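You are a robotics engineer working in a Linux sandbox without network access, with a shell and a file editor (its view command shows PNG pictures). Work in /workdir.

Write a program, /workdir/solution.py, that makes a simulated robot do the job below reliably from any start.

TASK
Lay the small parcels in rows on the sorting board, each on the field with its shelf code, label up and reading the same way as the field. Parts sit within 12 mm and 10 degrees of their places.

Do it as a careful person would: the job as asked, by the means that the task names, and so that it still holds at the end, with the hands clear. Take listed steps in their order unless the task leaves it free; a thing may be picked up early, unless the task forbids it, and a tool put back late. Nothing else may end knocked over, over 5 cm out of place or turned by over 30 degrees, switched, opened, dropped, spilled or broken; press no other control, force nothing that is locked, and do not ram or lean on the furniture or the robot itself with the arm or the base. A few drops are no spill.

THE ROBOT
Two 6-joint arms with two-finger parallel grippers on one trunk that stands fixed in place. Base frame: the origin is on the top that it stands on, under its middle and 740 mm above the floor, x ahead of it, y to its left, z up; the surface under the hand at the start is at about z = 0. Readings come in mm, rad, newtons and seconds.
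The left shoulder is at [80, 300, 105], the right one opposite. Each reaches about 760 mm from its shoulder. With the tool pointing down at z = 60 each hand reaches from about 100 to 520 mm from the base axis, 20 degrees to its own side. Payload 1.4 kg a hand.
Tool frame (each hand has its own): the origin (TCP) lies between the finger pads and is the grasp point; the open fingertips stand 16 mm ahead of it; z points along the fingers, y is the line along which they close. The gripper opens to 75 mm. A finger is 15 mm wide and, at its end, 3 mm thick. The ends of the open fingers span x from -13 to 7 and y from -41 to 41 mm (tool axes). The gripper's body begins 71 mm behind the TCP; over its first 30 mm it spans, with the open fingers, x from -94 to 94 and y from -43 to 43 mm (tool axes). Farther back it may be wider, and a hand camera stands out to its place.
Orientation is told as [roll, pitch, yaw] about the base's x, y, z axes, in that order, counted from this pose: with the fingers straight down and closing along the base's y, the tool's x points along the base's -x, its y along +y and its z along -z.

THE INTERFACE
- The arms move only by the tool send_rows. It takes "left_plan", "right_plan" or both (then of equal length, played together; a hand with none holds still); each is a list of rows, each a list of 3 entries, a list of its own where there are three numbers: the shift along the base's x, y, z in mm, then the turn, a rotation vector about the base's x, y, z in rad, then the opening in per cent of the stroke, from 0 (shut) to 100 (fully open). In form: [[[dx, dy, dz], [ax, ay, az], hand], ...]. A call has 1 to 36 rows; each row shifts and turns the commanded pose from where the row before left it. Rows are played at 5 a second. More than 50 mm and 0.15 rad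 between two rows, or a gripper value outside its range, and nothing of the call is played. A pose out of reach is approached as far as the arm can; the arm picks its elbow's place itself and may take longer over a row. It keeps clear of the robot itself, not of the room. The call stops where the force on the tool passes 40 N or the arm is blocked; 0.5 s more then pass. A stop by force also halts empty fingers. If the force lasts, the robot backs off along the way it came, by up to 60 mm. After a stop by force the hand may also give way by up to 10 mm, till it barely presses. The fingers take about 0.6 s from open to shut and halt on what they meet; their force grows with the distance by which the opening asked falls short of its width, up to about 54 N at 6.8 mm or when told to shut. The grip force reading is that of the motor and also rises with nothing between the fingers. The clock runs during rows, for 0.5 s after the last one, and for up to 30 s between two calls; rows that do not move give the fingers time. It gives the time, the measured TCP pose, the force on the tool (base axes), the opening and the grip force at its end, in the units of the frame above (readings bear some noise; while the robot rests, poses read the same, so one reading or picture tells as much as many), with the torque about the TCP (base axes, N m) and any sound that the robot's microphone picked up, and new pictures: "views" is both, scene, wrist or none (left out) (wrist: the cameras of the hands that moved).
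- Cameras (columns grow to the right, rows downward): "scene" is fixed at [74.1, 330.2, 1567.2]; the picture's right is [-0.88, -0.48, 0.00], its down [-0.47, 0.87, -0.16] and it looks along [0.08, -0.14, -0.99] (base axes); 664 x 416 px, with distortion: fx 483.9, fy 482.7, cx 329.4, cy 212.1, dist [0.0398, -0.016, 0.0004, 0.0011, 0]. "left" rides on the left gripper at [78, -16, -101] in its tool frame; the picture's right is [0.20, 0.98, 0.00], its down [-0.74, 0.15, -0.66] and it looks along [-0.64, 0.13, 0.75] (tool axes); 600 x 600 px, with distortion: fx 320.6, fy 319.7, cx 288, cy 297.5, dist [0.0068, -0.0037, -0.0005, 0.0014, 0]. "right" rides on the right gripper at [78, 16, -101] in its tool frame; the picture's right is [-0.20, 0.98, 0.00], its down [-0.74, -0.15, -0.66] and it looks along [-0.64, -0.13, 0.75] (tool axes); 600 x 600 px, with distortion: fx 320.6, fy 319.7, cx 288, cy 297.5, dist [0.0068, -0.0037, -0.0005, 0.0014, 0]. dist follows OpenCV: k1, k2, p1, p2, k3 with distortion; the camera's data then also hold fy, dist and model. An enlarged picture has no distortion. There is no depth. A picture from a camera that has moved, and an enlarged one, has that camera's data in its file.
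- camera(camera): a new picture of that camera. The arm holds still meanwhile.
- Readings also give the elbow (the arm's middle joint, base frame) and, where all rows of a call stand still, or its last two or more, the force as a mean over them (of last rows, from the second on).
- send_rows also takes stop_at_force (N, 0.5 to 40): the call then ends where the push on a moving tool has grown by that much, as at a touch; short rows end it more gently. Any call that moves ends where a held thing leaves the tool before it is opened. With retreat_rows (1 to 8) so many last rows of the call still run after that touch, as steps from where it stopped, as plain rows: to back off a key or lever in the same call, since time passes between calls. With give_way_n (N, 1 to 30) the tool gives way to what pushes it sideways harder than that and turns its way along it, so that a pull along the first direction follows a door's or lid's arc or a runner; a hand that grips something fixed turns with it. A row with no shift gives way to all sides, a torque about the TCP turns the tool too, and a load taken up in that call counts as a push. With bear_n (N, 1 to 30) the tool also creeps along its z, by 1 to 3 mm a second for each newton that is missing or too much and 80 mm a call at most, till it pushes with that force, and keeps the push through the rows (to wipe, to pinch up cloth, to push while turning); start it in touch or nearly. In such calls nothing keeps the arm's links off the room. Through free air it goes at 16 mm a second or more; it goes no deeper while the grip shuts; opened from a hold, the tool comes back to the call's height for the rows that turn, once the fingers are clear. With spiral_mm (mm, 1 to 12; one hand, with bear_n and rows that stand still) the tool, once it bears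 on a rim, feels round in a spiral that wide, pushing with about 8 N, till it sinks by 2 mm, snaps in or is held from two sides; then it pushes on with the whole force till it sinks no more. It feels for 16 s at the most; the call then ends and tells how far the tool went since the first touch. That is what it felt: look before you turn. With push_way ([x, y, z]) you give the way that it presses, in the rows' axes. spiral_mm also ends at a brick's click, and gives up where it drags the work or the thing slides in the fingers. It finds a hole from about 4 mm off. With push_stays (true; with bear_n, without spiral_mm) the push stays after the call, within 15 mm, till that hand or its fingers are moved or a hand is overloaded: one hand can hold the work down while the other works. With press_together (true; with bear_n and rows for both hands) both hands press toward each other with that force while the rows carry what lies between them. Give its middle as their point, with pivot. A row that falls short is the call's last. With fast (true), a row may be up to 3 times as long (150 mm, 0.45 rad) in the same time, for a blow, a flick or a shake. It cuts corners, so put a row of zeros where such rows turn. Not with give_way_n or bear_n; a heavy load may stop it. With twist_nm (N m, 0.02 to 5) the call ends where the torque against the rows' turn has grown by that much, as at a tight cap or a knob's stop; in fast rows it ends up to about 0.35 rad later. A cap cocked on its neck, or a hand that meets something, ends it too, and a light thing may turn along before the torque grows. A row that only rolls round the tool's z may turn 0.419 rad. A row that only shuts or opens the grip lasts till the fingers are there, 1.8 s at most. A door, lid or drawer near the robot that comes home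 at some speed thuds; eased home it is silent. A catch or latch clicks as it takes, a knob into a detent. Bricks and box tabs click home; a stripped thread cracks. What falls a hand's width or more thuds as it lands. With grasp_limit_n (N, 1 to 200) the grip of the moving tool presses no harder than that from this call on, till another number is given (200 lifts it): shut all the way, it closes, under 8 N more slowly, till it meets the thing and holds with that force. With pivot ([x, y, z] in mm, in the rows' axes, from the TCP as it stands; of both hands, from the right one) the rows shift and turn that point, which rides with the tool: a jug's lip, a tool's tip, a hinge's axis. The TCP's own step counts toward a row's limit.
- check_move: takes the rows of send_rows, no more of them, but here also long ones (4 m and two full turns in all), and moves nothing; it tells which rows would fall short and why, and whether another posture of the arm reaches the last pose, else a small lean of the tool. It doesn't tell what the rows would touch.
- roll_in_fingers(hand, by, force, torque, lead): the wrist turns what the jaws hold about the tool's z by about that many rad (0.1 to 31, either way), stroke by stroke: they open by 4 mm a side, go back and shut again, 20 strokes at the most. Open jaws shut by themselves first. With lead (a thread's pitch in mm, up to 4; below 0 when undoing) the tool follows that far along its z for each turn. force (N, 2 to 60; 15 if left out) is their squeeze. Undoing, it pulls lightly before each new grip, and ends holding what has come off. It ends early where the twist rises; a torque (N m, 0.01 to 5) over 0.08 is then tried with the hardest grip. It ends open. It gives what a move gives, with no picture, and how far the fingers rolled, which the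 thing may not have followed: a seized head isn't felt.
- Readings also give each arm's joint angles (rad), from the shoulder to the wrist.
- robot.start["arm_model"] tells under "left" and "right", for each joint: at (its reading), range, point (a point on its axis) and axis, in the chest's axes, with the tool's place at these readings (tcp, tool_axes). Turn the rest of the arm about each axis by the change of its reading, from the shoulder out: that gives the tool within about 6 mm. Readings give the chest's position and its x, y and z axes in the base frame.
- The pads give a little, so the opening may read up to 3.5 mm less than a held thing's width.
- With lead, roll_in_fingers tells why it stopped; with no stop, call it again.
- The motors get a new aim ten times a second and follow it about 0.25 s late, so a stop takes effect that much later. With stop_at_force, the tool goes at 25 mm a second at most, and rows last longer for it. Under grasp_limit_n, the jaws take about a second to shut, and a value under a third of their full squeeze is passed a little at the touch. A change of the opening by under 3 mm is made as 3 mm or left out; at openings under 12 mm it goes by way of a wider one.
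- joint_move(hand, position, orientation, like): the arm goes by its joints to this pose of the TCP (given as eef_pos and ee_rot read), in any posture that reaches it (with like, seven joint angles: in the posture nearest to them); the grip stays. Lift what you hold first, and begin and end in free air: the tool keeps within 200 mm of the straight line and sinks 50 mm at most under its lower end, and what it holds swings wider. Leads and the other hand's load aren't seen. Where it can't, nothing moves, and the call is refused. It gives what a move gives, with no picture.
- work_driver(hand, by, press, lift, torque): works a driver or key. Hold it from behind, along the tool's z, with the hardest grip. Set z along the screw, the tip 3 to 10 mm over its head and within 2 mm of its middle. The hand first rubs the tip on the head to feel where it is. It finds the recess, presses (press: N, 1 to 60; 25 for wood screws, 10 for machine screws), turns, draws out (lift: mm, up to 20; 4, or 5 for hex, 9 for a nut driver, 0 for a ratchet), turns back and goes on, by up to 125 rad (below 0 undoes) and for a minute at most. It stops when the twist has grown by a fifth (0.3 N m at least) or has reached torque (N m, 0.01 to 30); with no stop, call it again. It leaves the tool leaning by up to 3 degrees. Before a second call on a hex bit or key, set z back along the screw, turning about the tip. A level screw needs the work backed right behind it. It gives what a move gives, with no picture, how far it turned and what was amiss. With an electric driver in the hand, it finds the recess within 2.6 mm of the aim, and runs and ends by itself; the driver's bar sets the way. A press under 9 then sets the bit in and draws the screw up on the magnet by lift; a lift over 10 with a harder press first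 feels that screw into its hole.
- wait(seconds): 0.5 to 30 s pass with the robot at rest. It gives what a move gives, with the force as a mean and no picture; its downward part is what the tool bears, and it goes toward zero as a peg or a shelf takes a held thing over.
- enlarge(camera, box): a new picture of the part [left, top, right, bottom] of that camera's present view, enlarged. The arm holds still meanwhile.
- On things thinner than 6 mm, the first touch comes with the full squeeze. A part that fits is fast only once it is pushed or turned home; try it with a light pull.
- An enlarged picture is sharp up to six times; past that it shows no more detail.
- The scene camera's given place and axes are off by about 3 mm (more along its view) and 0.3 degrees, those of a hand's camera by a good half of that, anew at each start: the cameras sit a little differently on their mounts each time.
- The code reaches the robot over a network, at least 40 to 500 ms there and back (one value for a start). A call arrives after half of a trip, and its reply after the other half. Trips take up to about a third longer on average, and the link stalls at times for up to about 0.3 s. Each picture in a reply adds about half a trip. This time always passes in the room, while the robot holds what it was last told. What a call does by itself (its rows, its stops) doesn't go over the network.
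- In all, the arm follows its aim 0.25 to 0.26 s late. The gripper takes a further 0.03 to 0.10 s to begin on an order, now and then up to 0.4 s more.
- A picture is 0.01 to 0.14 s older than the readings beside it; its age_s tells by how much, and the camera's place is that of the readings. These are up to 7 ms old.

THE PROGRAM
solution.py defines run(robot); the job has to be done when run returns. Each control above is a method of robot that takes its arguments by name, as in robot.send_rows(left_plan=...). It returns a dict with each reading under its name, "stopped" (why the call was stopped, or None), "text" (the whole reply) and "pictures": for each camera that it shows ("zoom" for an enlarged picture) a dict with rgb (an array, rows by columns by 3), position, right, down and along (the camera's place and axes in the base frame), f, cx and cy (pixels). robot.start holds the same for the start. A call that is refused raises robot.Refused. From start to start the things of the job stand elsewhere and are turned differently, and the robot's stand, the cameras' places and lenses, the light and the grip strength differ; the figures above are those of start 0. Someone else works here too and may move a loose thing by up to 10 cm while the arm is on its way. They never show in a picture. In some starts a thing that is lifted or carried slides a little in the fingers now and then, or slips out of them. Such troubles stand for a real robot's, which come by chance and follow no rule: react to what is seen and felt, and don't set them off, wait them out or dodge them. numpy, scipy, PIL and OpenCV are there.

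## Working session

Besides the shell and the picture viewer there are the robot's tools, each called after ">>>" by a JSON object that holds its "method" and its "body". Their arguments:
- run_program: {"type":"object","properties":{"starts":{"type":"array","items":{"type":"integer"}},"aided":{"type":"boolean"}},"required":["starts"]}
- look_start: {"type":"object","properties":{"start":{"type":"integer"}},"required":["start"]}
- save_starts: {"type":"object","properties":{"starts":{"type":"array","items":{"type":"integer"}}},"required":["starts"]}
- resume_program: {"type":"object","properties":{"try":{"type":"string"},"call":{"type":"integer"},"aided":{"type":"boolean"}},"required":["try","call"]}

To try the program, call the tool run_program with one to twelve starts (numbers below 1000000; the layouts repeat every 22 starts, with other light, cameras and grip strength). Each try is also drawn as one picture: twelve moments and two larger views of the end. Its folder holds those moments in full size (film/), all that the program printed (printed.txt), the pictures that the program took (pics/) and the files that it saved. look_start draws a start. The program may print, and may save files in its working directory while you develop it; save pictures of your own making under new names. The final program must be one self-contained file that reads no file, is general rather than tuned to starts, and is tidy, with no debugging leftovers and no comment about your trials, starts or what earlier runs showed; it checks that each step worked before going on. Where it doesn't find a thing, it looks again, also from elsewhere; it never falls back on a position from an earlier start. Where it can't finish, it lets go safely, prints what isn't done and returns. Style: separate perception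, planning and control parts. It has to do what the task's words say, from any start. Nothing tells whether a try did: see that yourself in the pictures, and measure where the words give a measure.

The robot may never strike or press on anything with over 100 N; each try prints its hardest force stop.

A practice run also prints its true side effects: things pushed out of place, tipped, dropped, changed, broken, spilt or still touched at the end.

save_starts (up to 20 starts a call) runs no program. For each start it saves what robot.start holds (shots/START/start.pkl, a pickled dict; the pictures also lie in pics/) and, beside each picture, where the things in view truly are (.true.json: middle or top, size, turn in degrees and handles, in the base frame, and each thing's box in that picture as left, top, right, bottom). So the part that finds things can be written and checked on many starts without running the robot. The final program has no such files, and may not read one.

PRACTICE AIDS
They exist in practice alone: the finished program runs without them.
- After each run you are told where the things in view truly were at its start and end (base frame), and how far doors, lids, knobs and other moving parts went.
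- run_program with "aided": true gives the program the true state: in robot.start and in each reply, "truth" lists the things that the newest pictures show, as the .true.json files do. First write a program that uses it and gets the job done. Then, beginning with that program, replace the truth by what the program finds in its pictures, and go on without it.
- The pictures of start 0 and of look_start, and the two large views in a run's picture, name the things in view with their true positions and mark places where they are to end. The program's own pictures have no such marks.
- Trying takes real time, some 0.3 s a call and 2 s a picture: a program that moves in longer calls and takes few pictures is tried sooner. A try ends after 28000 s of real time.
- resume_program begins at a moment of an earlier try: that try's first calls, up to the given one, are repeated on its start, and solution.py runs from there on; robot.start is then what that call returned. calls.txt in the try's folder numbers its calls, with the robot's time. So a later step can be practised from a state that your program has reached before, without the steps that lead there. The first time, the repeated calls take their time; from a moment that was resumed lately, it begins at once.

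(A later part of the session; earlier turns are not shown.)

```bash
cd /workdir; cat src/50_planning.py
```

```text
# ======================================================================================
# Planning
# ======================================================================================

PICK_PLAYS, PLACE_PLAY = (10.0, 15.0, 8.0, 6.0, 4.5, 3.0), 5.0
TIP_RETREAT = 50.0
LOOK_HEIGHT = 115.0
MOVE_COST, AWKWARD = 4.0, 6.0
MOST_FAILURES = 5
MIDDLE = np.array([290.0, 0.0])
# Leans, twists and sideways offsets of a grasp, for the edge of the reach; the parcel follows the fingers as they shut.
LEANS = np.array([(lean, 0.0, 0.0) for lean in (0.0, 0.12, -0.12, 0.24, -0.24, 0.35, -0.35)])
SLANTS = np.array(list(itertools.product(LEANS[:, 0], (0.0, 0.2, -0.2, 0.4, -0.4), (0.0, 5.0, -5.0, 10.0, -10.0))))


@dataclass(eq=False)
class Move:
    """One arm takes a parcel by a grasp, given in the parcel's frame, and lets go of it at a pose."""
    side: str
    grasp: np.ndarray
    goal: np.ndarray
    purpose: str
    cost: float


def aim_for(parcel):
    return "place" if parcel.label is not None else "clear" if parcel.printed else "tip"


def grip_depth(box, purpose):
    """How far below a parcel's top the fingers end."""
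    return np.clip(box.size[2] - (17 if purpose == "tip" else 9), 15, 29)


def grasps_for(box, purpose):
    """Tool poses in a parcel's frame, closing across its width, with the cost of each."""
    poses, costs = [], []
    for heading, pitch, along, shallow in itertools.product(
            (90, -90), (0, 10, 20, 30, 40, -10, -20), (0, -15, 15, -32, 32), (False, True)):
        depth = 15.0 if shallow else grip_depth(box, purpose)
        poses.append(turn("z", np.radians(heading)) @ shift(x=along, z=TIP - depth) @ turn("y", -np.radians(pitch)) @ DOWN)
        costs.append((pitch / 20) ** 2 + abs(along) / 12 + AWKWARD * (shallow + (abs(along) > 20)))
    return np.array(poses), np.array(costs)


def slanted(grasps, lean, twist, offset):
    return shift(z=20 * abs(lean) - 12) @ turn("y", lean) @ shift(z=12) @ grasps @ turn("z", twist) @ shift(y=offset)


def tipped(box, spot):
    """The pose in which a parcel is held over one edge, about to lie down on a spot with its x up."""
    width, _, height = box.size
    angle = np.clip(np.arctan2(width, height) + 0.28, 1.05, 1.35)
    finger_room = (PLACE_PLAY + 4) * np.sin(angle) - (height - grip_depth(box, "tip")) * np.cos(angle)
    return spot @ shift(x=height / 2, z=max(finger_room + 2, 0)) @ turn("y", -angle) @ shift(x=width / 2, z=height)


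def landed(box, board):
    """The box of a parcel that was let go over one edge, once it has lain down."""
    spot = level(*apply(box.pose, (-box.size[0] / 2, 0, -box.size[2]))[:2], 0, np.arctan2(-box.pose[0, 1], box.pose[1, 1]))
    spot = spot @ shift(x=-box.size[2] / 2)
    return Box(spot @ shift(z=board.floor_at(spot) + box.size[0]), box.size[::-1].copy())


def retreat_from(tipping):
    """The level shift that draws the lower finger from under a tipped parcel."""
    return shift(*TIP_RETREAT * tipping[:2, 2] / np.linalg.norm(tipping[:2, 2]))


def clearances(poses, points, obstacles):
    """For each pose, how far the points that ride on it stay from the obstacles, up to 20 mm."""
    room = np.full(len(poses), 20.0)
    spread = np.linalg.norm(points, axis=1).max()
    for box in obstacles:
        near = box.distance(poses[:, :3, 3]) < spread + 20
        if near.any():
            room[near] = np.minimum(room[near], box.distance(apply_each(poses[near], points)).min(1))
    return room


class Planner:
    """Chooses arms, grasps, resting places and ways."""

    def __init__(self, scene, calibrations):
        self.scene, self.calibrations = scene, calibrations
        self.failed = {side: [] for side in SIDES}      # Tool poses at which something didn't work out.

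    def obstacles(self, parcel):
        return [other.bulk for other in self.scene.parcels if other is not parcel] + self.scene.fixtures

    def room(self, side, tools):
        """The room that the joints have: the robot goes by their readings, but their end stops are where they truly are."""
        return np.minimum(joint_room(side, self.calibrations[side].joints(tools)), limit_room(joints_for(side, tools)) + 0.01)

    def stance_costs(self, side, tools, opening, obstacles):
        """How awkward these tool poses are for an arm; infinite where it can't go."""
        room = np.minimum(self.room(side, tools) - 0.05, self.room(side, shift(z=20) @ tools))
        points = hand_points(side, min(opening, STROKE))
        lowest = (tools[:, 2, :3] @ points.T).min(1) + tools[:, 2, 3]
        able = (room > 0) & (lowest > 2)
        clear = clearances(tools[able], points, obstacles)
        costs = np.full(len(tools), np.inf)
        costs[able] = np.where(clear > -2, 1.5 * np.exp(-room[able] / 0.1) + 3 * np.exp(-clear / 4), np.inf)
        for pose in self.failed[side]:
            alike = (tools[:, :3, :3] * pose[:3, :3]).sum((1, 2)) > 2.9
            costs[alike & (np.linalg.norm((tools - pose)[:, :3, 3], axis=1) < 30)] += AWKWARD
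        return costs

    def hold_costs(self, poses, grasps, opening, obstacles):
        """Costs of holding a parcel at each pose (rows) with each arm and grasp (columns)."""
        tools = (poses[:, None] @ grasps).reshape(-1, 4, 4)
        return np.hstack([self.stance_costs(side, tools, opening, obstacles).reshape(len(poses), len(grasps)) for side in SIDES])

    def free_spots(self, size, obstacles):
        """Poses on the ground where a box of this size can lie flat and free, with the cost of each."""
        scene, points = self.scene, rim_points(size + (10, 10, 0)) + (0, 0, size[2])
        spots = np.array([level(x, y, 0, yaw) for x in range(135, 450, 35) for y in range(-385, 386, 35)
                          for yaw in np.arange(8) * np.pi / 4])
        foot = apply_each(spots, points * (1, 1, 0))
        on_board = scene.board.plate.distance(foot + (0, 0, 1)) < 0
        inside = Box(scene.ground.table.pose, scene.ground.table.size - (80, 80, 0)).distance(foot - (0, 0, 1)) < 0
        spots[on_board.all(1), 2, 3] = BOARD_TOP
        spots = spots[inside.all(1) & (on_board.all(1) | ~on_board.any(1))]
        clear = clearances(spots, points, obstacles)
        costs = 2 * np.exp(-clear / 10) + np.linalg.norm(spots[:, :2, 3] - MIDDLE, axis=1) / 150
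        return spots[clear > 8], costs[clear > 8]

    def goals(self, parcel, obstacles, purpose):
        """Poses at which to let go of a parcel for this purpose, with the cost of each."""
        box = parcel.box
        if purpose == "place":
            offsets = np.array([0.0, -2.5, 2.5])
            poses = np.array([self.scene.place_of(parcel) @ shift(x=offset) for offset in offsets])
            free = clearances(poses, rim_points(box.size), obstacles) > 3
            return poses[free], np.abs(offsets[free]) / 2.5
        if purpose == "tip":
            spots, costs = self.free_spots(box.size[::-1] + (30, 10, 0), obstacles)
            poses = tipped(box, spots)
        else:
            spots, costs = self.free_spots(box.size, obstacles + [Box(shift(z=50) @ self.scene.board.plate.pose,
                                                                     self.scene.board.plate.size + (0, 0, 50))])
            poses = spots @ shift(z=box.size[2])
        return poses, costs

    def first_grasps(self, box, purpose, obstacles):
        """The grasps worth weighing and the cost of each as such; for each arm and grasp, its best slant and the cost of that."""
        grasps, costs = grasps_for(box, purpose)
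        body = Box(box.pose, box.size + (8, 8, 0))
        options, stances = [], []
        for slants, opening, avoided in ((LEANS, box.size[0] + 2 * PLACE_PLAY, obstacles), (SLANTS, STROKE, obstacles + [body])):
            options.append(np.array([slanted(grasps, *slant) for slant in slants]))
            by_arm = self.hold_costs(box.pose[None], options[-1].reshape(-1, 4, 4), opening, avoided).reshape(2, len(slants), -1)
            stances.append(np.hstack(by_arm) + (np.abs(slants) @ (30, 20, 0.3))[:, None])
            if (stances[0] + np.tile(costs, 2)).min() < 2 * AWKWARD:
                break
        options, stances = np.vstack(options), np.vstack(stances)
        kept = costs < AWKWARD
        kept[np.argsort(costs + stances.reshape(-1, len(grasps)).min(0))[:6]] = True
        columns = np.flatnonzero(np.tile(kept, 2))
        return grasps[kept], costs[kept], options[stances.argmin(0)[columns], columns % len(grasps)], stances.min(0)[columns]

    def move_for(self, parcel, purpose, rests, arm):
        """The first move of the best way to place, tip or clear away a parcel with up to so many rests, or None."""
        box, obstacles = parcel.box, self.obstacles(parcel)
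        grasps, grasp_costs, slants, slant_costs = self.first_grasps(box, purpose, obstacles)
        goals, goal_costs = self.goals(parcel, obstacles, purpose)
        if not len(goals) or np.isinf(slant_costs).all():
            return None
        wide, narrow = box.size[0] + 2 * PICK_PLAYS[0], box.size[0] + 2 * PLACE_PLAY
        taking = np.tile(grasp_costs, 2) + MOVE_COST
        ending = self.hold_costs(goals, grasps, narrow, obstacles) + goal_costs[:, None]
        if purpose == "tip":
            ending += self.hold_costs(np.array([retreat_from(goal) @ goal for goal in goals]), grasps, narrow, obstacles)
        first = taking + slant_costs + np.repeat([0.4 * (side != arm) for side in SIDES], len(grasps))
        options = [(first + ending, goals, purpose)]
        if rests and options[0][0].min() > 2.3 * MOVE_COST:
            spots, spot_costs = self.free_spots(box.size, obstacles)
            spots = spots @ shift(z=box.size[2])
            resting, onward = self.hold_costs(spots, grasps, wide, obstacles), ending.min(0)
            for _ in range(rests if len(spots) else 0):
                by_spot = resting + ((resting + taking + onward).min(1) + spot_costs)[:, None]
                options.append((first + by_spot, spots, "rest"))
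                onward = by_spot.min(0)
        costs, poses, purpose = min(options, key=lambda option: option[0].min())
        row, column = np.unravel_index(costs.argmin(), costs.shape)
        if np.isinf(costs[row, column]):
            return None
        return Move(SIDES[column // len(grasps)], slants[column], poses[row], purpose, costs[row, column])

    def next_move(self, parcels, arm):
        """Which parcel to move now, why, and how. Those that need room to rest or turn go while the middle is free."""
        def urgency(parcel):
            if parcel.box.corners()[:, 2].max() > parcel.box.size[2] + BOARD_TOP + 7:
                return parcel.failures - 2, 0, 0.0
            if parcel.label is None:
                return parcel.failures - 1, 0, 0.0
            x, y = self.scene.place_of(parcel)[:2, 3]
            move = self.move_for(parcel, "place", 0, arm)
            if move is None or move.cost > 2.3 * MOVE_COST:
                return parcel.failures, 2, -abs(y) - x
            return parcel.failures, 1 if abs(y) > 150 else 3, 500 * (move.side != arm) - x

        for parcel in sorted(parcels, key=urgency):
            if move := self.move_for(parcel, aim_for(parcel), 2, arm):
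                return parcel, aim_for(parcel), move
        return None

    def clearing_move(self, stuck, arm):
        """A move that takes a parcel away which lies on the field of one that is stuck, or close beside that."""
        places = [Box(self.scene.place_of(parcel), parcel.box.size) for parcel in stuck if parcel.code is not None]
        for near, margin in ((places, 8), ([parcel.box for parcel in stuck], 25)):
            for parcel in self.scene.parcels:
                in_the_way = any(spacing(parcel.box, box) < margin for box in near if box is not parcel.box)
                if in_the_way and parcel.failures < MOST_FAILURES and (move := self.move_for(parcel, "clear", 1, arm)):
                    return parcel, "clear", move
        return None

    def opening_for(self, parcel, move):
        """The opening with which the fingers pass best between a parcel and its neighbours."""
        tool, width, obstacles = (parcel.box.pose @ move.grasp)[None], parcel.box.size[0], self.obstacles(parcel)

        def room(play):
            points = hand_points(move.side, width + 2 * play)
            return min(9, clearances(tool, points, [parcel.box])[0], clearances(tool, points, obstacles)[0] + 1,
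                       apply(tool[0], points)[:, 2].min() + 3)

        return min(width + 2 * max(PICK_PLAYS, key=room), STROKE)

    def search_spots(self):
        """Places spread over the part of the table that the arms reach, first those hidden from the scene camera."""
        def shown(spot):
            return min(self.scene.overview.sample(Sheet.covering(spot, 160, 160, 10).points())[1].mean(), 0.9)

        spots = [level(x, y, USUAL_HEIGHT, 0) for y in range(-660, 661, 165) for x in (120, 265, 410)]
        return sorted((spot for spot in spots if self.scene.ground.table.distance(spot[:3, 3] * (1, 1, 0)) < 30
                       and min(box.distance(spot[:3, 3]) for box in TRUNK + FOOTINGS) > 20), key=shown)

    def viewpoint(self, parcel, sides, sideways):
        """One of these arms, the first if it will do, and a tool pose to see a parcel's top or long side from."""
        box, obstacles, best = parcel.box, self.obstacles(parcel), (np.inf, None, None)
        for side, heading, back in itertools.product(sides, np.arange(16) * np.pi / 8, (0, 40, 80, 130)):
            tool = level(*box.pose[:2, 3], LOOK_HEIGHT, yaw_of(box.pose) + heading) @ shift(x=-back) @ DOWN
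            tool = self.reachable(side, tool)
            cost = self.stance_costs(side, shift(z=-20) @ tool[None], STROKE, obstacles)[0] + 2.0 * (side != sides[0])
            cost += 4 * tilt_of(tool @ DOWN) + abs(back - (80 if sideways else 0)) / 60
            if sideways:
                eye = apply(tool, (78, 0, -101))
                face = apply(box.pose, (np.sign(-np.cos(heading)) * box.size[0] / 2, 0, -0.6 * box.size[2]))
                hidden = clearances(np.eye(4)[None], np.linspace(face, eye, 20)[1:], obstacles)[0]
                cost += 6 * np.sin(heading) ** 2 + 4 * np.exp(-max(hidden, -5) / 6)
            else:
                cost += 1.5 * np.cos(heading) ** 2
            best = min(best, (cost, side, tool), key=lambda option: option[0])
        return best[1:]

    def bearing_poses(self, side):
        """Tool poses from which an arm's camera sees the board, whose print can't be mistaken as the checks can."""
        spots = [pose[:2, 3] - MOUNTS[side][:2] for pose in self.scene.board.fields.values()]
        spots = sorted((spot for spot in spots if np.linalg.norm(spot) > 230), key=lambda spot: abs(np.linalg.norm(spot) - 290))
        middle = self.scene.board.plate.pose[:2, 3] - MOUNTS[side][:2]
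        for spot in spots[:3]:
            swing = np.arctan2(*spot[::-1])
            roll = np.clip(wrap(np.arctan2(*(middle - spot)[::-1]) - swing), -1.4, 1.4)
            yield self.reachable(side, level(*(MOUNTS[side][:2] + spot), LOOK_HEIGHT + 15, swing + roll) @ DOWN)

    def reachable(self, side, tool):
        """The pose, with the fingers leaned from the shoulder or toward it as little as it takes to get there."""
        x, y = tool[:2, 3] - MOUNTS[side][:2]
        axis, leans = np.array([y, -x, 0.0]) / np.hypot(x, y), 0.035 * np.array(sorted(range(-10, 20), key=abs))
        options = np.tile(tool, (len(leans), 1, 1))
        options[:, :3, :3] = Rotation.from_rotvec(leans[:, None] * axis).as_matrix() @ tool[:3, :3]
        return options[np.argmax(np.minimum(self.room(side, options), 0.04))]

    def climb(self, side, tool, load):
        """Poses from the given one straight up till hand and load are above all parcels."""
        points = np.vstack([hand_points(side, STROKE), load.corners() if load else np.empty((0, 3))])
        tallest = max([TALLEST] + [parcel.bulk.corners()[:, 2].max() for parcel in self.scene.parcels])
        height, poses = tallest + (22 if load else 42), [tool]
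        while (lack := height - apply(poses[-1], points)[:, 2].min()) > 1:
            poses.append(self.reachable(side, shift(z=poses[-1][2, 3] - tool[2, 3] + min(lack, 20)) @ tool))
        return poses

    def route(self, side, start, goal, load=None):
        """Poses that lead up from the start and round, over the table, to above the goal."""
        calibration = self.calibrations[side]
        up, end = self.climb(side, start, load), self.climb(side, goal, load)[-1]
        first, last = calibration.joints(up[-1]), calibration.joints(end)
        front = max(start[0, 3], goal[0, 3], self.scene.ground.table.corners()[:, 0].max() - 110)
        sweep = []
        for joints in np.linspace(first, last, int(np.abs(last - first).max() / 0.11) + 2)[1:-1]:
            tool = calibration.true(forward(side, joints))
            crowding = 20 - clearances(tool[None], hand_points(side, STROKE), TRUNK)[0]
            tool[0, 3] = min(tool[0, 3] + crowding, front if load else np.inf)
            sweep.append(self.climb(side, self.reachable(side, tool), load)[-1])
        return up[1:] + sweep + [end]
```

```bash
cd /workdir; cat src/70_job.py
```

```text
# ======================================================================================
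# The job
# ======================================================================================

LAST_STRETCH, MOST_SLIDE = 40.0, 24.0
MOST_STEPS, MOST_SETBACKS, MOST_SWEEPS = 90, 25, 2


class Job:
    def __init__(self, robot):
        self.link = Link(robot)
        self.arms = {side: Arm(self.link, side) for side in SIDES}
        self.scene = self.planner = None
        self.working = None     # The arm that moved last.
        self.target = None      # The pose that its tool was to go to.
        self.current = None     # The parcel that was dealt with last.
        self.held = None        # Its box in the tool's frame and the tool's pose as it was taken, while it is held.
        self.surveyed, self.sweeps = False, 0

    @property
    def sides(self):
        """The arms, first the one that is at work."""
        return sorted(SIDES, key=lambda side: side != self.working)

    @property
    def holding(self):
        return self.held is not None and self.arms[self.working].width > self.held[0].size[0] - 10

    # ---- Moving about

    def rise(self, arm):
        """Lifts an empty hand above the parcels."""
        poses = self.planner.climb(arm.side, arm.tool, None)[1:] if self.planner else []
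        if poses:
            arm.go(poses, 21.0)

    def park(self, sides, posture=PARKS[0]):
        plans = {}
        for arm in (self.arms[side] for side in sides):
            joints = mirrored(arm.side, posture)
            if np.abs(arm.joints - joints).max() > 0.15:
                self.rise(arm)
                arm.opening = STROKE
                plans[arm.side] = arm.swing_rows(joints)
        if plans and (stopped := self.link.send(plans)):
            raise Setback(f"parking was stopped ({stopped})")

    def travel(self, side, goal, load=None):
        """Takes an arm to above a tool pose and gives its camera's view from there."""
        arm = self.arms[side]
        self.park([OTHER[side]])
        self.working, self.target = side, goal
        if not arm.calibration.samples:
            self.take_bearings(arm)
        arm.go(self.planner.route(side, arm.tool, goal, load))
        return self.look(arm, load)

    def take_bearings(self, arm):
        """Finds out over the board by how much an arm's readings are off."""
        for tool in self.planner.bearing_poses(arm.side):
            arm.go(self.planner.route(arm.side, arm.tool, tool))
            self.look(arm)
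            if arm.calibration.samples:
                return
        raise Setback(f"the {arm.side} camera doesn't find the board")

    def view(self, arm):
        return View.from_hand(self.link.picture(arm.side), arm.read, arm.tool, arm.width)

    def look(self, arm, load=None):
        """The hand camera's view, located on the ground where that is possible."""
        tool, view = arm.tool, self.view(arm)
        hidden = self.scene.others(None) + self.scene.fixtures + ([Box(tool @ load.pose, load.size)] if load else [])
        correction = self.scene.ground.locate(view, view.without(hidden, 5), 28 if arm.calibration.samples else 50)
        if correction is not None:
            arm.calibration.learn(arm.read, correction @ tool)
            view.pose = correction @ view.pose
        return view

    def lower(self, arm, pose, load=None):
        """Brings the tool straight down to a pose that is clear of the parcels."""
        above = self.planner.climb(arm.side, pose, load)[:0:-1]
        arm.go([step for step in above if step[2, 3] < arm.tool[2, 3] + 5] + [pose], 21.0, 14.0)

    # ---- Finding things

    def survey(self):
        """Looks over the whole table; where parcels are missing, also with the arms elsewhere and from the hands."""
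        for posture in PARKS:
            self.park(SIDES, posture)
            hidden = TRUNK + [box for arm in self.arms.values() for box in arm_boxes(arm.side, arm.joints)]
            area = WORK_AREA if self.scene is None else WORK_AREA[self.scene.ground.table.distance(WORK_AREA) < 70]
            view = self.link.overhead(area, hidden)
            if self.scene is None and (board := find_board(view)) is not None:
                self.scene = Scene(board)
                self.planner = Planner(self.scene, {side: arm.calibration for side, arm in self.arms.items()})
            if self.scene is not None:
                self.scene.survey(view)
                if self.scene.missing <= 0:
                    break
        if self.scene is None:
            raise Setback("the board's fields can't be made out")
        self.surveyed = True

    def sweep(self):
        """Has the hand cameras go over the table till no parcel is missing."""
        self.surveyed, self.sweeps = False, self.sweeps + 1
        for spot in self.planner.search_spots():
            side, tool = self.planner.viewpoint(Parcel(Box(spot, np.full(3, USUAL_HEIGHT))), self.sides, False)
            if side is not None and self.scene.missing > 0:
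                self.scene.search(self.travel(side, tool), spot)

    def confirm(self, view, parcel):
        """The parcel that a close view shows at this one's place."""
        found = self.scene.examine(view, parcel)
        if found is None:
            raise Setback("a parcel isn't where it was expected")
        self.scene.assign()
        self.current = found
        return found

    def inspect(self, parcel, sideways):
        """Has a hand camera look at a parcel's top, or at one of its long sides."""
        side, tool = self.planner.viewpoint(parcel, self.sides, sideways)
        if side is None:
            raise Setback("a parcel can't be looked at")
        self.arms[side].opening = STROKE
        view = self.travel(side, tool)
        if self.confirm(view, parcel).label is None and sideways:
            self.scene.find_face(view, parcel)

    # ---- Moving parcels

    def approach(self, parcel, aim, move):
        """Hovers over the grasp until a close look confirms the move. Gives that move, or None if it is off."""
        for _ in range(3):
            arm, tool, before = self.arms[move.side], parcel.box.pose @ move.grasp, aim_for(parcel)
            arm.opening = STROKE
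            found = self.confirm(self.travel(move.side, tool), parcel)
            if found is not parcel or aim_for(parcel) != before or (aim == "place" and self.scene.is_placed(parcel)):
                return None
            move = self.planner.move_for(parcel, aim, 2, move.side)
            if move is None:
                break
            distance, angle = gap(tool, parcel.box.pose @ move.grasp)
            if move.side == arm.side and distance < 45 and angle < 0.45:
                return move
        parcel.failures += 1
        return None

    def keep_in_sight(self, arm, parcel, leeway):
        """Follows a parcel's label from close by, so that the fingers are aimed by the same view."""
        pose = parcel.box.pose
        if parcel.label is not None:
            seen = self.scene.follow(self.view(arm), parcel, True)
            distance, angle = gap(pose, parcel.box.pose)
            if seen is False or distance > leeway or angle > 0.35:
                raise Setback("a parcel has moved from under the hand")

    def pick(self, parcel, move):
        """Takes hold of a parcel."""
        arm, box = self.arms[move.side], parcel.box

        def over_grasp():
            return self.planner.reachable(move.side, box.pose @ shift(z=LAST_STRETCH) @ move.grasp)

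        arm.opening, self.target = self.planner.opening_for(parcel, move), box.pose @ move.grasp
        self.lower(arm, over_grasp())
        self.keep_in_sight(arm, parcel, 25)
        if np.linalg.norm(arm.feel_to([over_grasp(), box.pose @ move.grasp])) > 8:
            raise Setback("the fingers can't get down beside a parcel")
        self.keep_in_sight(arm, parcel, 12)
        arm.grip(0.0)
        if abs(arm.width - box.size[0]) > 10:
            raise Setback("the fingers didn't close on the parcel")
        pose = inverse(arm.tool) @ box.pose
        across = np.sign(pose[1, 0]) * np.array([0.0, 1.0, 0.0])
        pose = moved(pose, np.r_[0.0, -pose[1, 3], 0.0, np.cross(pose[:3, 0], across)])
        box.size[0], parcel.eye, parcel.sized = arm.width + 0.5, None, True
        self.scene.lose(parcel)
        self.held = Box(pose, box.size), arm.tool

    def set_down(self, parcel, goal):
        """Carries the held parcel to a pose and opens the fingers there. One that has slid in them touches down early."""
        arm, (load, _) = self.arms[self.working], self.held

        def grounding(tool):
            return shift(z=Box(goal, load.size).corners()[:, 2].min() - Box(tool @ load.pose, load.size).corners()[:, 2].min())

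        view = self.travel(arm.side, goal @ inverse(load.pose), load)
        if not self.holding:
            raise Setback("a parcel has slipped from the fingers")
        if parcel.label is not None:
            parcel.box.pose = arm.tool @ load.pose
            fit = parcel.find_label(view, view.usable, IN_HAND)
            if fit.agreement > 0.68:
                load.pose = inverse(arm.tool) @ fit.pose
        tool = self.planner.reachable(arm.side, goal @ inverse(load.pose))
        tool = shift(z=-0.5) @ grounding(tool) @ tool
        self.lower(arm, self.planner.reachable(arm.side, shift(z=LAST_STRETCH) @ tool), load)
        miss = arm.feel_to([tool])
        if np.hypot(*miss[:2]) > 10 or miss[2] > MOST_SLIDE or not self.holding:
            raise Setback("a parcel can't be set down")
        parcel.box.pose, self.held = grounding(arm.tool) @ arm.tool @ load.pose, None
        arm.grip(load.size[0] + 2 * PLACE_PLAY)
        self.scene.regain(parcel)

    def carry_out(self, parcel, move):
        """Moves a parcel and checks how it has come to lie."""
        arm = self.arms[move.side]
        self.pick(parcel, move)
        self.set_down(parcel, move.goal)
        if move.purpose == "tip":
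            parcel.box = landed(parcel.box, self.scene.board)
            arm.go([retreat_from(move.goal) @ arm.tool], 8.0)
            self.rise(arm)
            self.inspect(parcel, False)
        else:
            self.rise(arm)
            self.confirm(self.look(arm), parcel)

    def let_go(self):
        """Leaves the hands empty. A parcel that is still held goes back, or else down where it is."""
        if self.holding:
            arm, (load, taken_at) = self.arms[self.working], self.held
            try:
                self.set_down(self.current, taken_at @ load.pose)
            except Setback:
                if self.holding:
                    height = Box(arm.tool @ load.pose, load.size).corners()[:, 2].min()
                    arm.feel_to([shift(z=BOARD_TOP - height) @ arm.tool])
        self.held = None
        for arm in self.arms.values():
            if arm.opening == 0.0:
                arm.grip(max(arm.width, 10) + 2 * PLACE_PLAY)

    # ---- The whole

    def step(self):
        """Does the next thing that is to be done; False if there is none."""
        scene, planner = self.scene, self.planner
        pending = [parcel for parcel in scene.parcels if not scene.is_placed(parcel) and parcel.failures < MOST_FAILURES
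                   and (parcel.label is None or parcel.code is not None)]
        if perched := [parcel for parcel in pending if parcel.perched]:
            self.current, self.surveyed = perched[0], False
            self.inspect(perched[0], False)
            return True
        blank = any(parcel.label is None for parcel in pending)
        begun = [parcel for parcel in pending if parcel is self.current and (parcel.label is None or not blank)]
        choice = planner.next_move(begun, self.working) or planner.next_move(pending, self.working)
        if choice is None and (unseen := [parcel for parcel in pending if parcel.eye is not None or parcel.suspected]):
            self.current, self.surveyed = unseen[0], False
            unseen[0].failures += 1
            self.inspect(unseen[0], False)
            return True
        choice = choice or planner.clearing_move(pending, self.working)
        if choice is None:
            return False
        parcel, aim, move = choice
        self.current, self.surveyed = parcel, False
        if aim == "tip" and not parcel.faced:
            self.inspect(parcel, True)
        elif (move := self.approach(parcel, aim, move)) is not None:
            self.carry_out(parcel, move)
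            if aim == "clear":
                self.current.failures += 1
                self.current = None
        return True

    def work(self):
        """Goes on till a look over the whole table shows nothing more that can be done."""
        setbacks, unsure = 0, True
        for _ in range(MOST_STEPS):
            try:
                if unsure:
                    self.let_go()
                    self.current = None
                    self.survey()
                    unsure = False
                elif self.scene.missing > 0 and self.sweeps == 0:
                    self.sweep()
                elif self.step():
                    continue
                elif not self.surveyed:
                    unsure = True
                elif self.scene.drop_suspects() > 0 and self.sweeps < MOST_SWEEPS:
                    self.sweep()
                else:
                    return
            except (Setback, np.linalg.LinAlgError, cv2.error) as setback:
                print(f"Looking again: {setback}.")
                setbacks, unsure = setbacks + 1, True
                if self.current is not None:
                    self.current.failures += 1
                    self.planner.failed[self.working].append(self.target)
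                if setbacks >= (MOST_SETBACKS if self.scene else 3):
                    return

    def finish(self):
        """Clears the hands and tells how things stand."""
        try:
            self.let_go()
            self.park(SIDES)
        except Setback as setback:
            print(f"The arms aren't parked: {setback}.")
        if self.scene is None:
            print("Nothing is done: the board wasn't found.")
            return
        done = {parcel.code for parcel in self.scene.parcels if self.scene.is_placed(parcel, 11.0, 0.16)}
        undone = [code for code in self.scene.board.fields if code not in done]
        print(f"Not done: {', '.join(undone)}." if undone else "Every parcel lies on its field.")


def run(robot):
    job = Job(robot)
    job.work()
    job.finish()
```

```bash
cd /workdir; cat src/05_robot.py src/60_control.py
```

```text
# ======================================================================================
# Geometry: the robot
# ======================================================================================

UPPER_ARM, FOREARM, WRIST_LINK, SHOULDER_OFFSET, ELBOW_BEND = 264.1, 252.2, 73.9, 20.0, 0.2399
WRIST_TO_TOOL = shift(44.0, 0.0, 166.4)
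MOUNTS = {"left": np.array([60.0, 300.0, 105.0]), "right": np.array([60.0, -300.0, 105.0])}
MIRROR = {"left": 1.0, "right": -1.0}
OTHER = {"left": "right", "right": "left"}
# Joints: swing, shoulder, elbow, wrist pitch, wrist lean and tool roll.
# Near full stretch the arm tracks badly, so plans keep the elbow bent, and rows keep it a little bent.
JOINT_LOW = np.array([-2.58, -1.53, ELBOW_BEND + 0.45, -1.53, -1.53, -2.05])
JOINT_HIGH = np.array([2.58, 2.05, 3.05, 1.53, 1.53, 2.05])
LEAST_FOLD = 0.33
# Postures of the left arm, out of the other's way and the scene camera's; the right one mirrors them.
PARKS = (np.array([2.0, 0.15, 1.35, 1.3, 0.0, 0.0]), np.array([0.9, -0.5, 1.95, 1.3, 0.0, 0.0]))
STROKE, TIP = 75.0, 16.0
# A finger's sections: the distance from its end, its span along the tool's x and its thickness.
FINGER = np.array([(0, -13, 7, 3), (15, -25, 7, 5), (30, -37, 8, 8), (45, -49, 8, 12), (62, -62, 8, 25), (82, -78, 8, 27)], float)
TRUNK = [Box(level(0, 0, 40, 0), np.array([112.0, 112.0, 40.0])), Box(level(0, 0, 700, 0), np.array([70.0, 70.0, 700.0]))]
FOOTINGS = [Box(level(*mount[:2], height, 0), np.array([*size, height])) for mount in MOUNTS.values()
            for size, height in (((76.0, 204.0), 22.0), ((80.0, 80.0), 150.0))]
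# Balls, in the left tool's frame, that the robot keeps clear of the arms' feet and of the upper arms.
HAND_BALLS = np.array([(84, -19, -119, 21), (71, -18, -107, 21)] + [(x, sign * y, z, radius) for sign in (1, -1) for x, y, z, radius in (
    (3, 40, -2, 14), (-27, 27, -32, 34), (-2, 52, -60, 21), (-50, 37, -67, 37), (-86, 68, -64, 11))], float)


def link_frames(side, joints):
    """Poses of shoulder, elbow, wrist, hand and tool."""
    swing, shoulder, elbow, pitch, lean, roll = joints.T
    frames = [shift(*MOUNTS[side]) @ turn("z", swing) @ shift(x=SHOULDER_OFFSET) @ turn("y", shoulder)]
    frames.append(frames[-1] @ shift(z=UPPER_ARM) @ turn("y", elbow - ELBOW_BEND))
    frames.append(frames[-1] @ shift(z=FOREARM) @ turn("y", pitch + ELBOW_BEND))
    frames.append(frames[-1] @ shift(z=WRIST_LINK) @ turn("y", -np.pi) @ turn("x", lean) @ turn("z", roll) @ DOWN)
    return frames + [frames[-1] @ WRIST_TO_TOOL]


def forward(side, joints):
    return link_frames(side, joints)[-1]


def joints_for(side, poses, least_fold=0.0):
    """Joint angles for one or many tool poses; where the arm is too short, it is stretched out."""
    hand = poses @ inverse(WRIST_TO_TOOL) @ DOWN
    x, y, z = np.moveaxis(hand[..., :3, 3] - MOUNTS[side], -1, 0)
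    swing = np.arctan2(y, x)
    cos, sin = np.cos(swing)[..., None], np.sin(swing)[..., None]
    outward, across = cos * hand[..., 0, :3] + sin * hand[..., 1, :3], cos * hand[..., 1, :3] - sin * hand[..., 0, :3]
    pitch = np.pi + np.arctan2(outward[..., 2], hand[..., 2, 2])
    r, z = np.hypot(x, y) - SHOULDER_OFFSET - WRIST_LINK * np.sin(pitch), z - WRIST_LINK * np.cos(pitch)
    fold = (r * r + z * z - UPPER_ARM ** 2 - FOREARM ** 2) / (2 * UPPER_ARM * FOREARM)
    fold = np.arccos(np.clip(fold, -1, np.cos(least_fold)))
    shoulder = np.arctan2(r, z) - np.arctan2(FOREARM * np.sin(fold), UPPER_ARM + FOREARM * np.cos(fold))
    elbow = fold + ELBOW_BEND
    return np.stack([swing, shoulder, elbow, pitch - shoulder - elbow, -np.arcsin(np.clip(across[..., 2], -1, 1)),
                     np.arctan2(across[..., 0], across[..., 1])], -1)


def limit_room(joints):
    return np.minimum(joints - JOINT_LOW, JOINT_HIGH - joints).min(-1)


def mirrored(side, posture):
    return posture * (MIRROR[side], 1, 1, 1, 1, 1)


def joint_room(side, joints):
    """How far each posture is from the joints' limits and from where the robot holds the arm off itself."""
    room, close = limit_room(joints), (joints[:, 2] > 1.95) | (joints[:, 0] * MIRROR[side] < -1.1)
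    if close.any():
        shoulder, elbow, *_, tool = link_frames(side, joints[close])
        pole = np.linalg.norm(apply_each(elbow, np.linspace(0, (0, 0, FOREARM), 8))[..., :2], axis=-1).min(1) - 44
        balls = apply_each(tool, HAND_BALLS[:, :3] * (1, MIRROR[side], 1))
        gaps = [Box(level(*mount[:2], 52, 0), np.array([28.0, 166.0, 200.0])).distance(balls) - 20 for mount in MOUNTS.values()]
        for frame in (shoulder, link_frames(OTHER[side], mirrored(OTHER[side], PARKS[0])[None])[0]):
            local = (balls - frame[:, None, :3, 3]) @ frame[:, :3, :3]
            local[..., 2] -= np.clip(local[..., 2], 0, UPPER_ARM)
            gaps.append(np.linalg.norm(local, axis=-1) - 41)
        clear = (np.min(gaps, 0) - HAND_BALLS[:, 3]).min(1)
        room[close] = np.minimum(room[close], (np.minimum(clear, pole) - 4) / 150)
    return room


def attainable(side, pose):
    """The pose, or one near it that the joints allow."""
    joints = joints_for(side, pose, LEAST_FOLD)
    return forward(side, np.clip(joints, JOINT_LOW * (1, 1, 0, 1, 1, 1), JOINT_HIGH))


def finger_points(opening):
    """Points on each finger, in the tool's frame."""
    finger = np.array([(x, opening / 2 + y, TIP - back) for back, low, high, thickness in FINGER
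                       for x in np.linspace(low, high, 2 + int((high - low) // 22)) for y in (0.0, thickness)])
    return finger, finger * (1, -1, 1)


def hand_points(side, opening):
    """Points on fingers, body and camera, in the tool's frame."""
    body = list(itertools.product(np.linspace(-94, 6, 5), np.linspace(-43, 43, 4), (-71, -110, -160)))
    camera = np.array(list(itertools.product((-20, 20), repeat=3))) + (78, -16 * MIRROR[side], -104)
    return np.vstack([*finger_points(opening), body, camera, [(45, -10 * MIRROR[side], -100)]])


def arm_boxes(side, joints):
    """Boxes that enclose an arm."""
    shoulder, elbow, wrist, _, tool = link_frames(side, joints)
    links = ((shoulder, UPPER_ARM), (elbow, FOREARM), (wrist, WRIST_LINK))
    return [Box(frame @ shift(z=length + 42), np.array([100.0, 96.0, length + 84])) for frame, length in links] + [
        Box(tool @ shift(z=TIP), np.array([200.0, 130.0, 200.0]))]


class Calibration:
    """Learns from located pictures where an arm's tool truly is for a pose that its motors read."""

    # Likely sizes of the errors: the base's pose, each joint's zero, three sags and the tool's place.
    SPREAD = np.array([6.0, 6.0, 3.0, 0.006, 0.006, 0.008] + [0.035] * 6 + [0.02] * 3 + [1.5] * 3)
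    NOISE = np.array([1.2, 1.2, 1.2, 0.007, 0.007, 0.007])

    def __init__(self, side):
        self.side, self.samples = side, []
        self.errors, self.rest = np.zeros(len(self.SPREAD)), np.zeros(6)

    @staticmethod
    def _offsets(joints, errors):
        """What the joints are off by: a fixed part, and the sag under the weight that each one bears."""
        levers = np.sin(np.cumsum(joints[..., 1:4], -1) - (0, ELBOW_BEND, 0)) * (0.9, 0.85, 0.5)
        offsets = np.broadcast_to(errors[6:12], joints.shape).copy()
        offsets[..., 1:4] += errors[12:15] * np.cumsum(levers[..., ::-1], -1)[..., ::-1]
        return offsets

    def _model(self, joints, errors):
        return from_step(errors[:6]) @ forward(self.side, joints + self._offsets(joints, errors)) @ shift(*errors[15:])

    def learn(self, read, true):
        joints = joints_for(self.side, read)
        self.samples = self.samples[-19:] + [(joints, true)]

        def misses(errors):
            return np.concatenate([difference(self._model(q, errors), pose) / self.NOISE for q, pose in self.samples])

        miss = misses(self.errors)
        slopes = np.transpose([(miss - misses(self.errors + 0.1 * step)) / 0.1 for step in np.diag(self.SPREAD)])
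        scaled, trust = np.zeros(len(self.SPREAD)), np.ones(len(miss))
        for _ in range(4):
            weighted = slopes.T * trust
            scaled = np.linalg.solve(weighted @ slopes + np.eye(len(scaled)), weighted @ miss - self.errors / self.SPREAD)
            trust = 1 / (1 + ((miss - slopes @ scaled) / 3) ** 2)
        self.errors = self.errors + scaled * self.SPREAD
        self.rest = difference(self._model(joints, self.errors), true)

    def true(self, read):
        if not self.samples:
            return read
        nearness = np.exp(-np.sum(np.square(np.divide(gap(read, self.samples[-1][1]), (200.0, 0.8)))))
        return moved(self._model(joints_for(self.side, read), self.errors), nearness * self.rest)

    def joints(self, poses):
        """About what the joints must read for one or many true poses."""
        joints = joints_for(self.side, inverse(from_step(self.errors[:6])) @ poses @ shift(*-self.errors[15:]))
        return joints - self._offsets(joints, self.errors)

    def read(self, true):
        """The pose to ask of the motors for a true pose."""
        read = forward(self.side, self.joints(true))
        return moved(read, difference(self.true(read), true))
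# ======================================================================================
# Control
# ======================================================================================

GRIP_FORCE = 30.0
TOUCH_FORCE = 18.0
MOST_ROWS, MOST_LACK = 36, 12.0


class Setback(Exception):
    """A step didn't work out, or the table isn't as it was last seen."""


class Link:
    """The robot and its latest readings."""

    def __init__(self, robot):
        self.robot, self.reply = robot, robot.start

    def send(self, plans, **options):
        """Plays rows for one hand or both, going on after a row that only just falls short. Gives the reason of a stop."""
        length, played, lack = max(map(len, plans.values())), 0, 0.0
        plans = {side: rows + [[[0, 0, 0], [0, 0, 0], rows[-1][2]]] * (length - len(rows)) for side, rows in plans.items()}
        while played < length:
            try:
                self.reply = self.robot.send_rows(
                    **{f"{side}_plan": rows[played:played + MOST_ROWS] for side, rows in plans.items()}, **options)
            except self.robot.Refused as refusal:
                return f"refused: {refusal}"
            if self.reply["stopped"]:
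                return self.reply["stopped"]
            if "out of reach" not in self.reply["text"]:
                played += MOST_ROWS
                continue
            short = re.search(r"row (\d+):.*?short by ([\d.]+) mm", self.reply["text"])
            if short is None or (lack := lack + float(short[2])) > MOST_LACK:
                return "out of reach"
            played += int(short[1])
        return None

    def picture(self, camera):
        return self.robot.camera(camera=camera)["pictures"][camera]

    def overhead(self, area, hidden):
        """A sharp view of the points of an area, joined from enlarged pictures of the scene camera."""
        overview = View.of(self.picture("scene"))
        tiles = [View.of(self.robot.enlarge(camera="scene", box=box)["pictures"]["zoom"])
                 for box in tile_boxes(overview, area, SURVEY_SHEET.pitch)]
        view = overhead_view(overview, tiles, SURVEY_SHEET)
        view.usable = view.without(hidden, 0)
        return view


class Arm:
    """Moves one tool to true poses. Each move starts from the measured pose, so errors don't add up."""

    def __init__(self, link, side):
        self.link, self.side, self.calibration = link, side, Calibration(side)
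        self.opening = STROKE

    @property
    def read(self):
        pose = shift(*self.link.reply[f"{self.side}_eef_pos"])
        pose[:3, :3] = Rotation.from_euler("xyz", self.link.reply[f"{self.side}_ee_rot"]).as_matrix()
        return pose @ DOWN

    @property
    def tool(self):
        return self.calibration.true(self.read)

    @property
    def joints(self):
        return joints_for(self.side, self.read)

    @property
    def width(self):
        return self.link.reply[f"{self.side}_gripper_width"]

    def rows(self, reads, stride):
        """Rows that pass through these poses of the motors and then stand still."""
        grip, rows = float(100 * self.opening / STROKE), []
        reads = [attainable(self.side, pose) for pose in reads]
        for start, goal in zip([self.read] + reads, reads):
            step = difference(start, goal)
            count = int(max(np.linalg.norm(step[:3]) / stride, np.linalg.norm(step[3:]) / 0.14)) + 1
            rows += [[(step[:3] / count).tolist(), (step[3:] / count).tolist(), grip]] * count
        return rows + [[[0, 0, 0], [0, 0, 0], grip]]

    def follow(self, poses, stride, **options):
        """Goes through true poses; gives the reason if that was stopped."""
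        return self.link.send({self.side: self.rows([self.calibration.read(pose) for pose in poses], stride)}, **options)

    def go(self, poses, stride=48.0, slack=35.0):
        """Goes through true poses in free air, and makes sure that it got there."""
        stopped = self.follow(poses, stride)
        if stopped or self.settle(poses[-1]) > slack:
            raise Setback(f"the {self.side} arm didn't get through" + (f" ({stopped})" if stopped else ""))

    def feel_to(self, poses):
        """Goes slowly through true poses where it may meet something. Gives the shift from the last to where it got."""
        stopped = self.follow(poses, 6.0, stop_at_force=TOUCH_FORCE)
        if 3.5 < gap(self.tool, poses[-1])[0] < 12:
            stopped = self.follow(poses[-1:], 6.0, stop_at_force=TOUCH_FORCE)
        if not stopped:
            self.settle(poses[-1])
        return difference(poses[-1], self.tool)[:3]

    def settle(self, aim):
        """Takes back the part of a move that something has kept the soft arm from making, and gives its length."""
        miss = difference(aim, self.tool)
        if np.linalg.norm(np.r_[miss[:2], max(miss[2], 0)]) > 12:
            self.follow([moved(self.tool, miss)], 21.0)
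        return np.linalg.norm(miss[:3])

    def swing_rows(self, joints):
        """Rows that turn all joints evenly to these angles."""
        count = int(np.abs(joints - self.joints).max() / 0.09) + 2
        return self.rows([forward(self.side, q) for q in np.linspace(self.joints, joints, count)[1:]], 48.0)

    def grip(self, opening):
        self.opening = float(np.clip(opening, 0.0, STROKE))
        return self.link.send({self.side: self.rows([], 1.0)}, grasp_limit_n=GRIP_FORCE)
```

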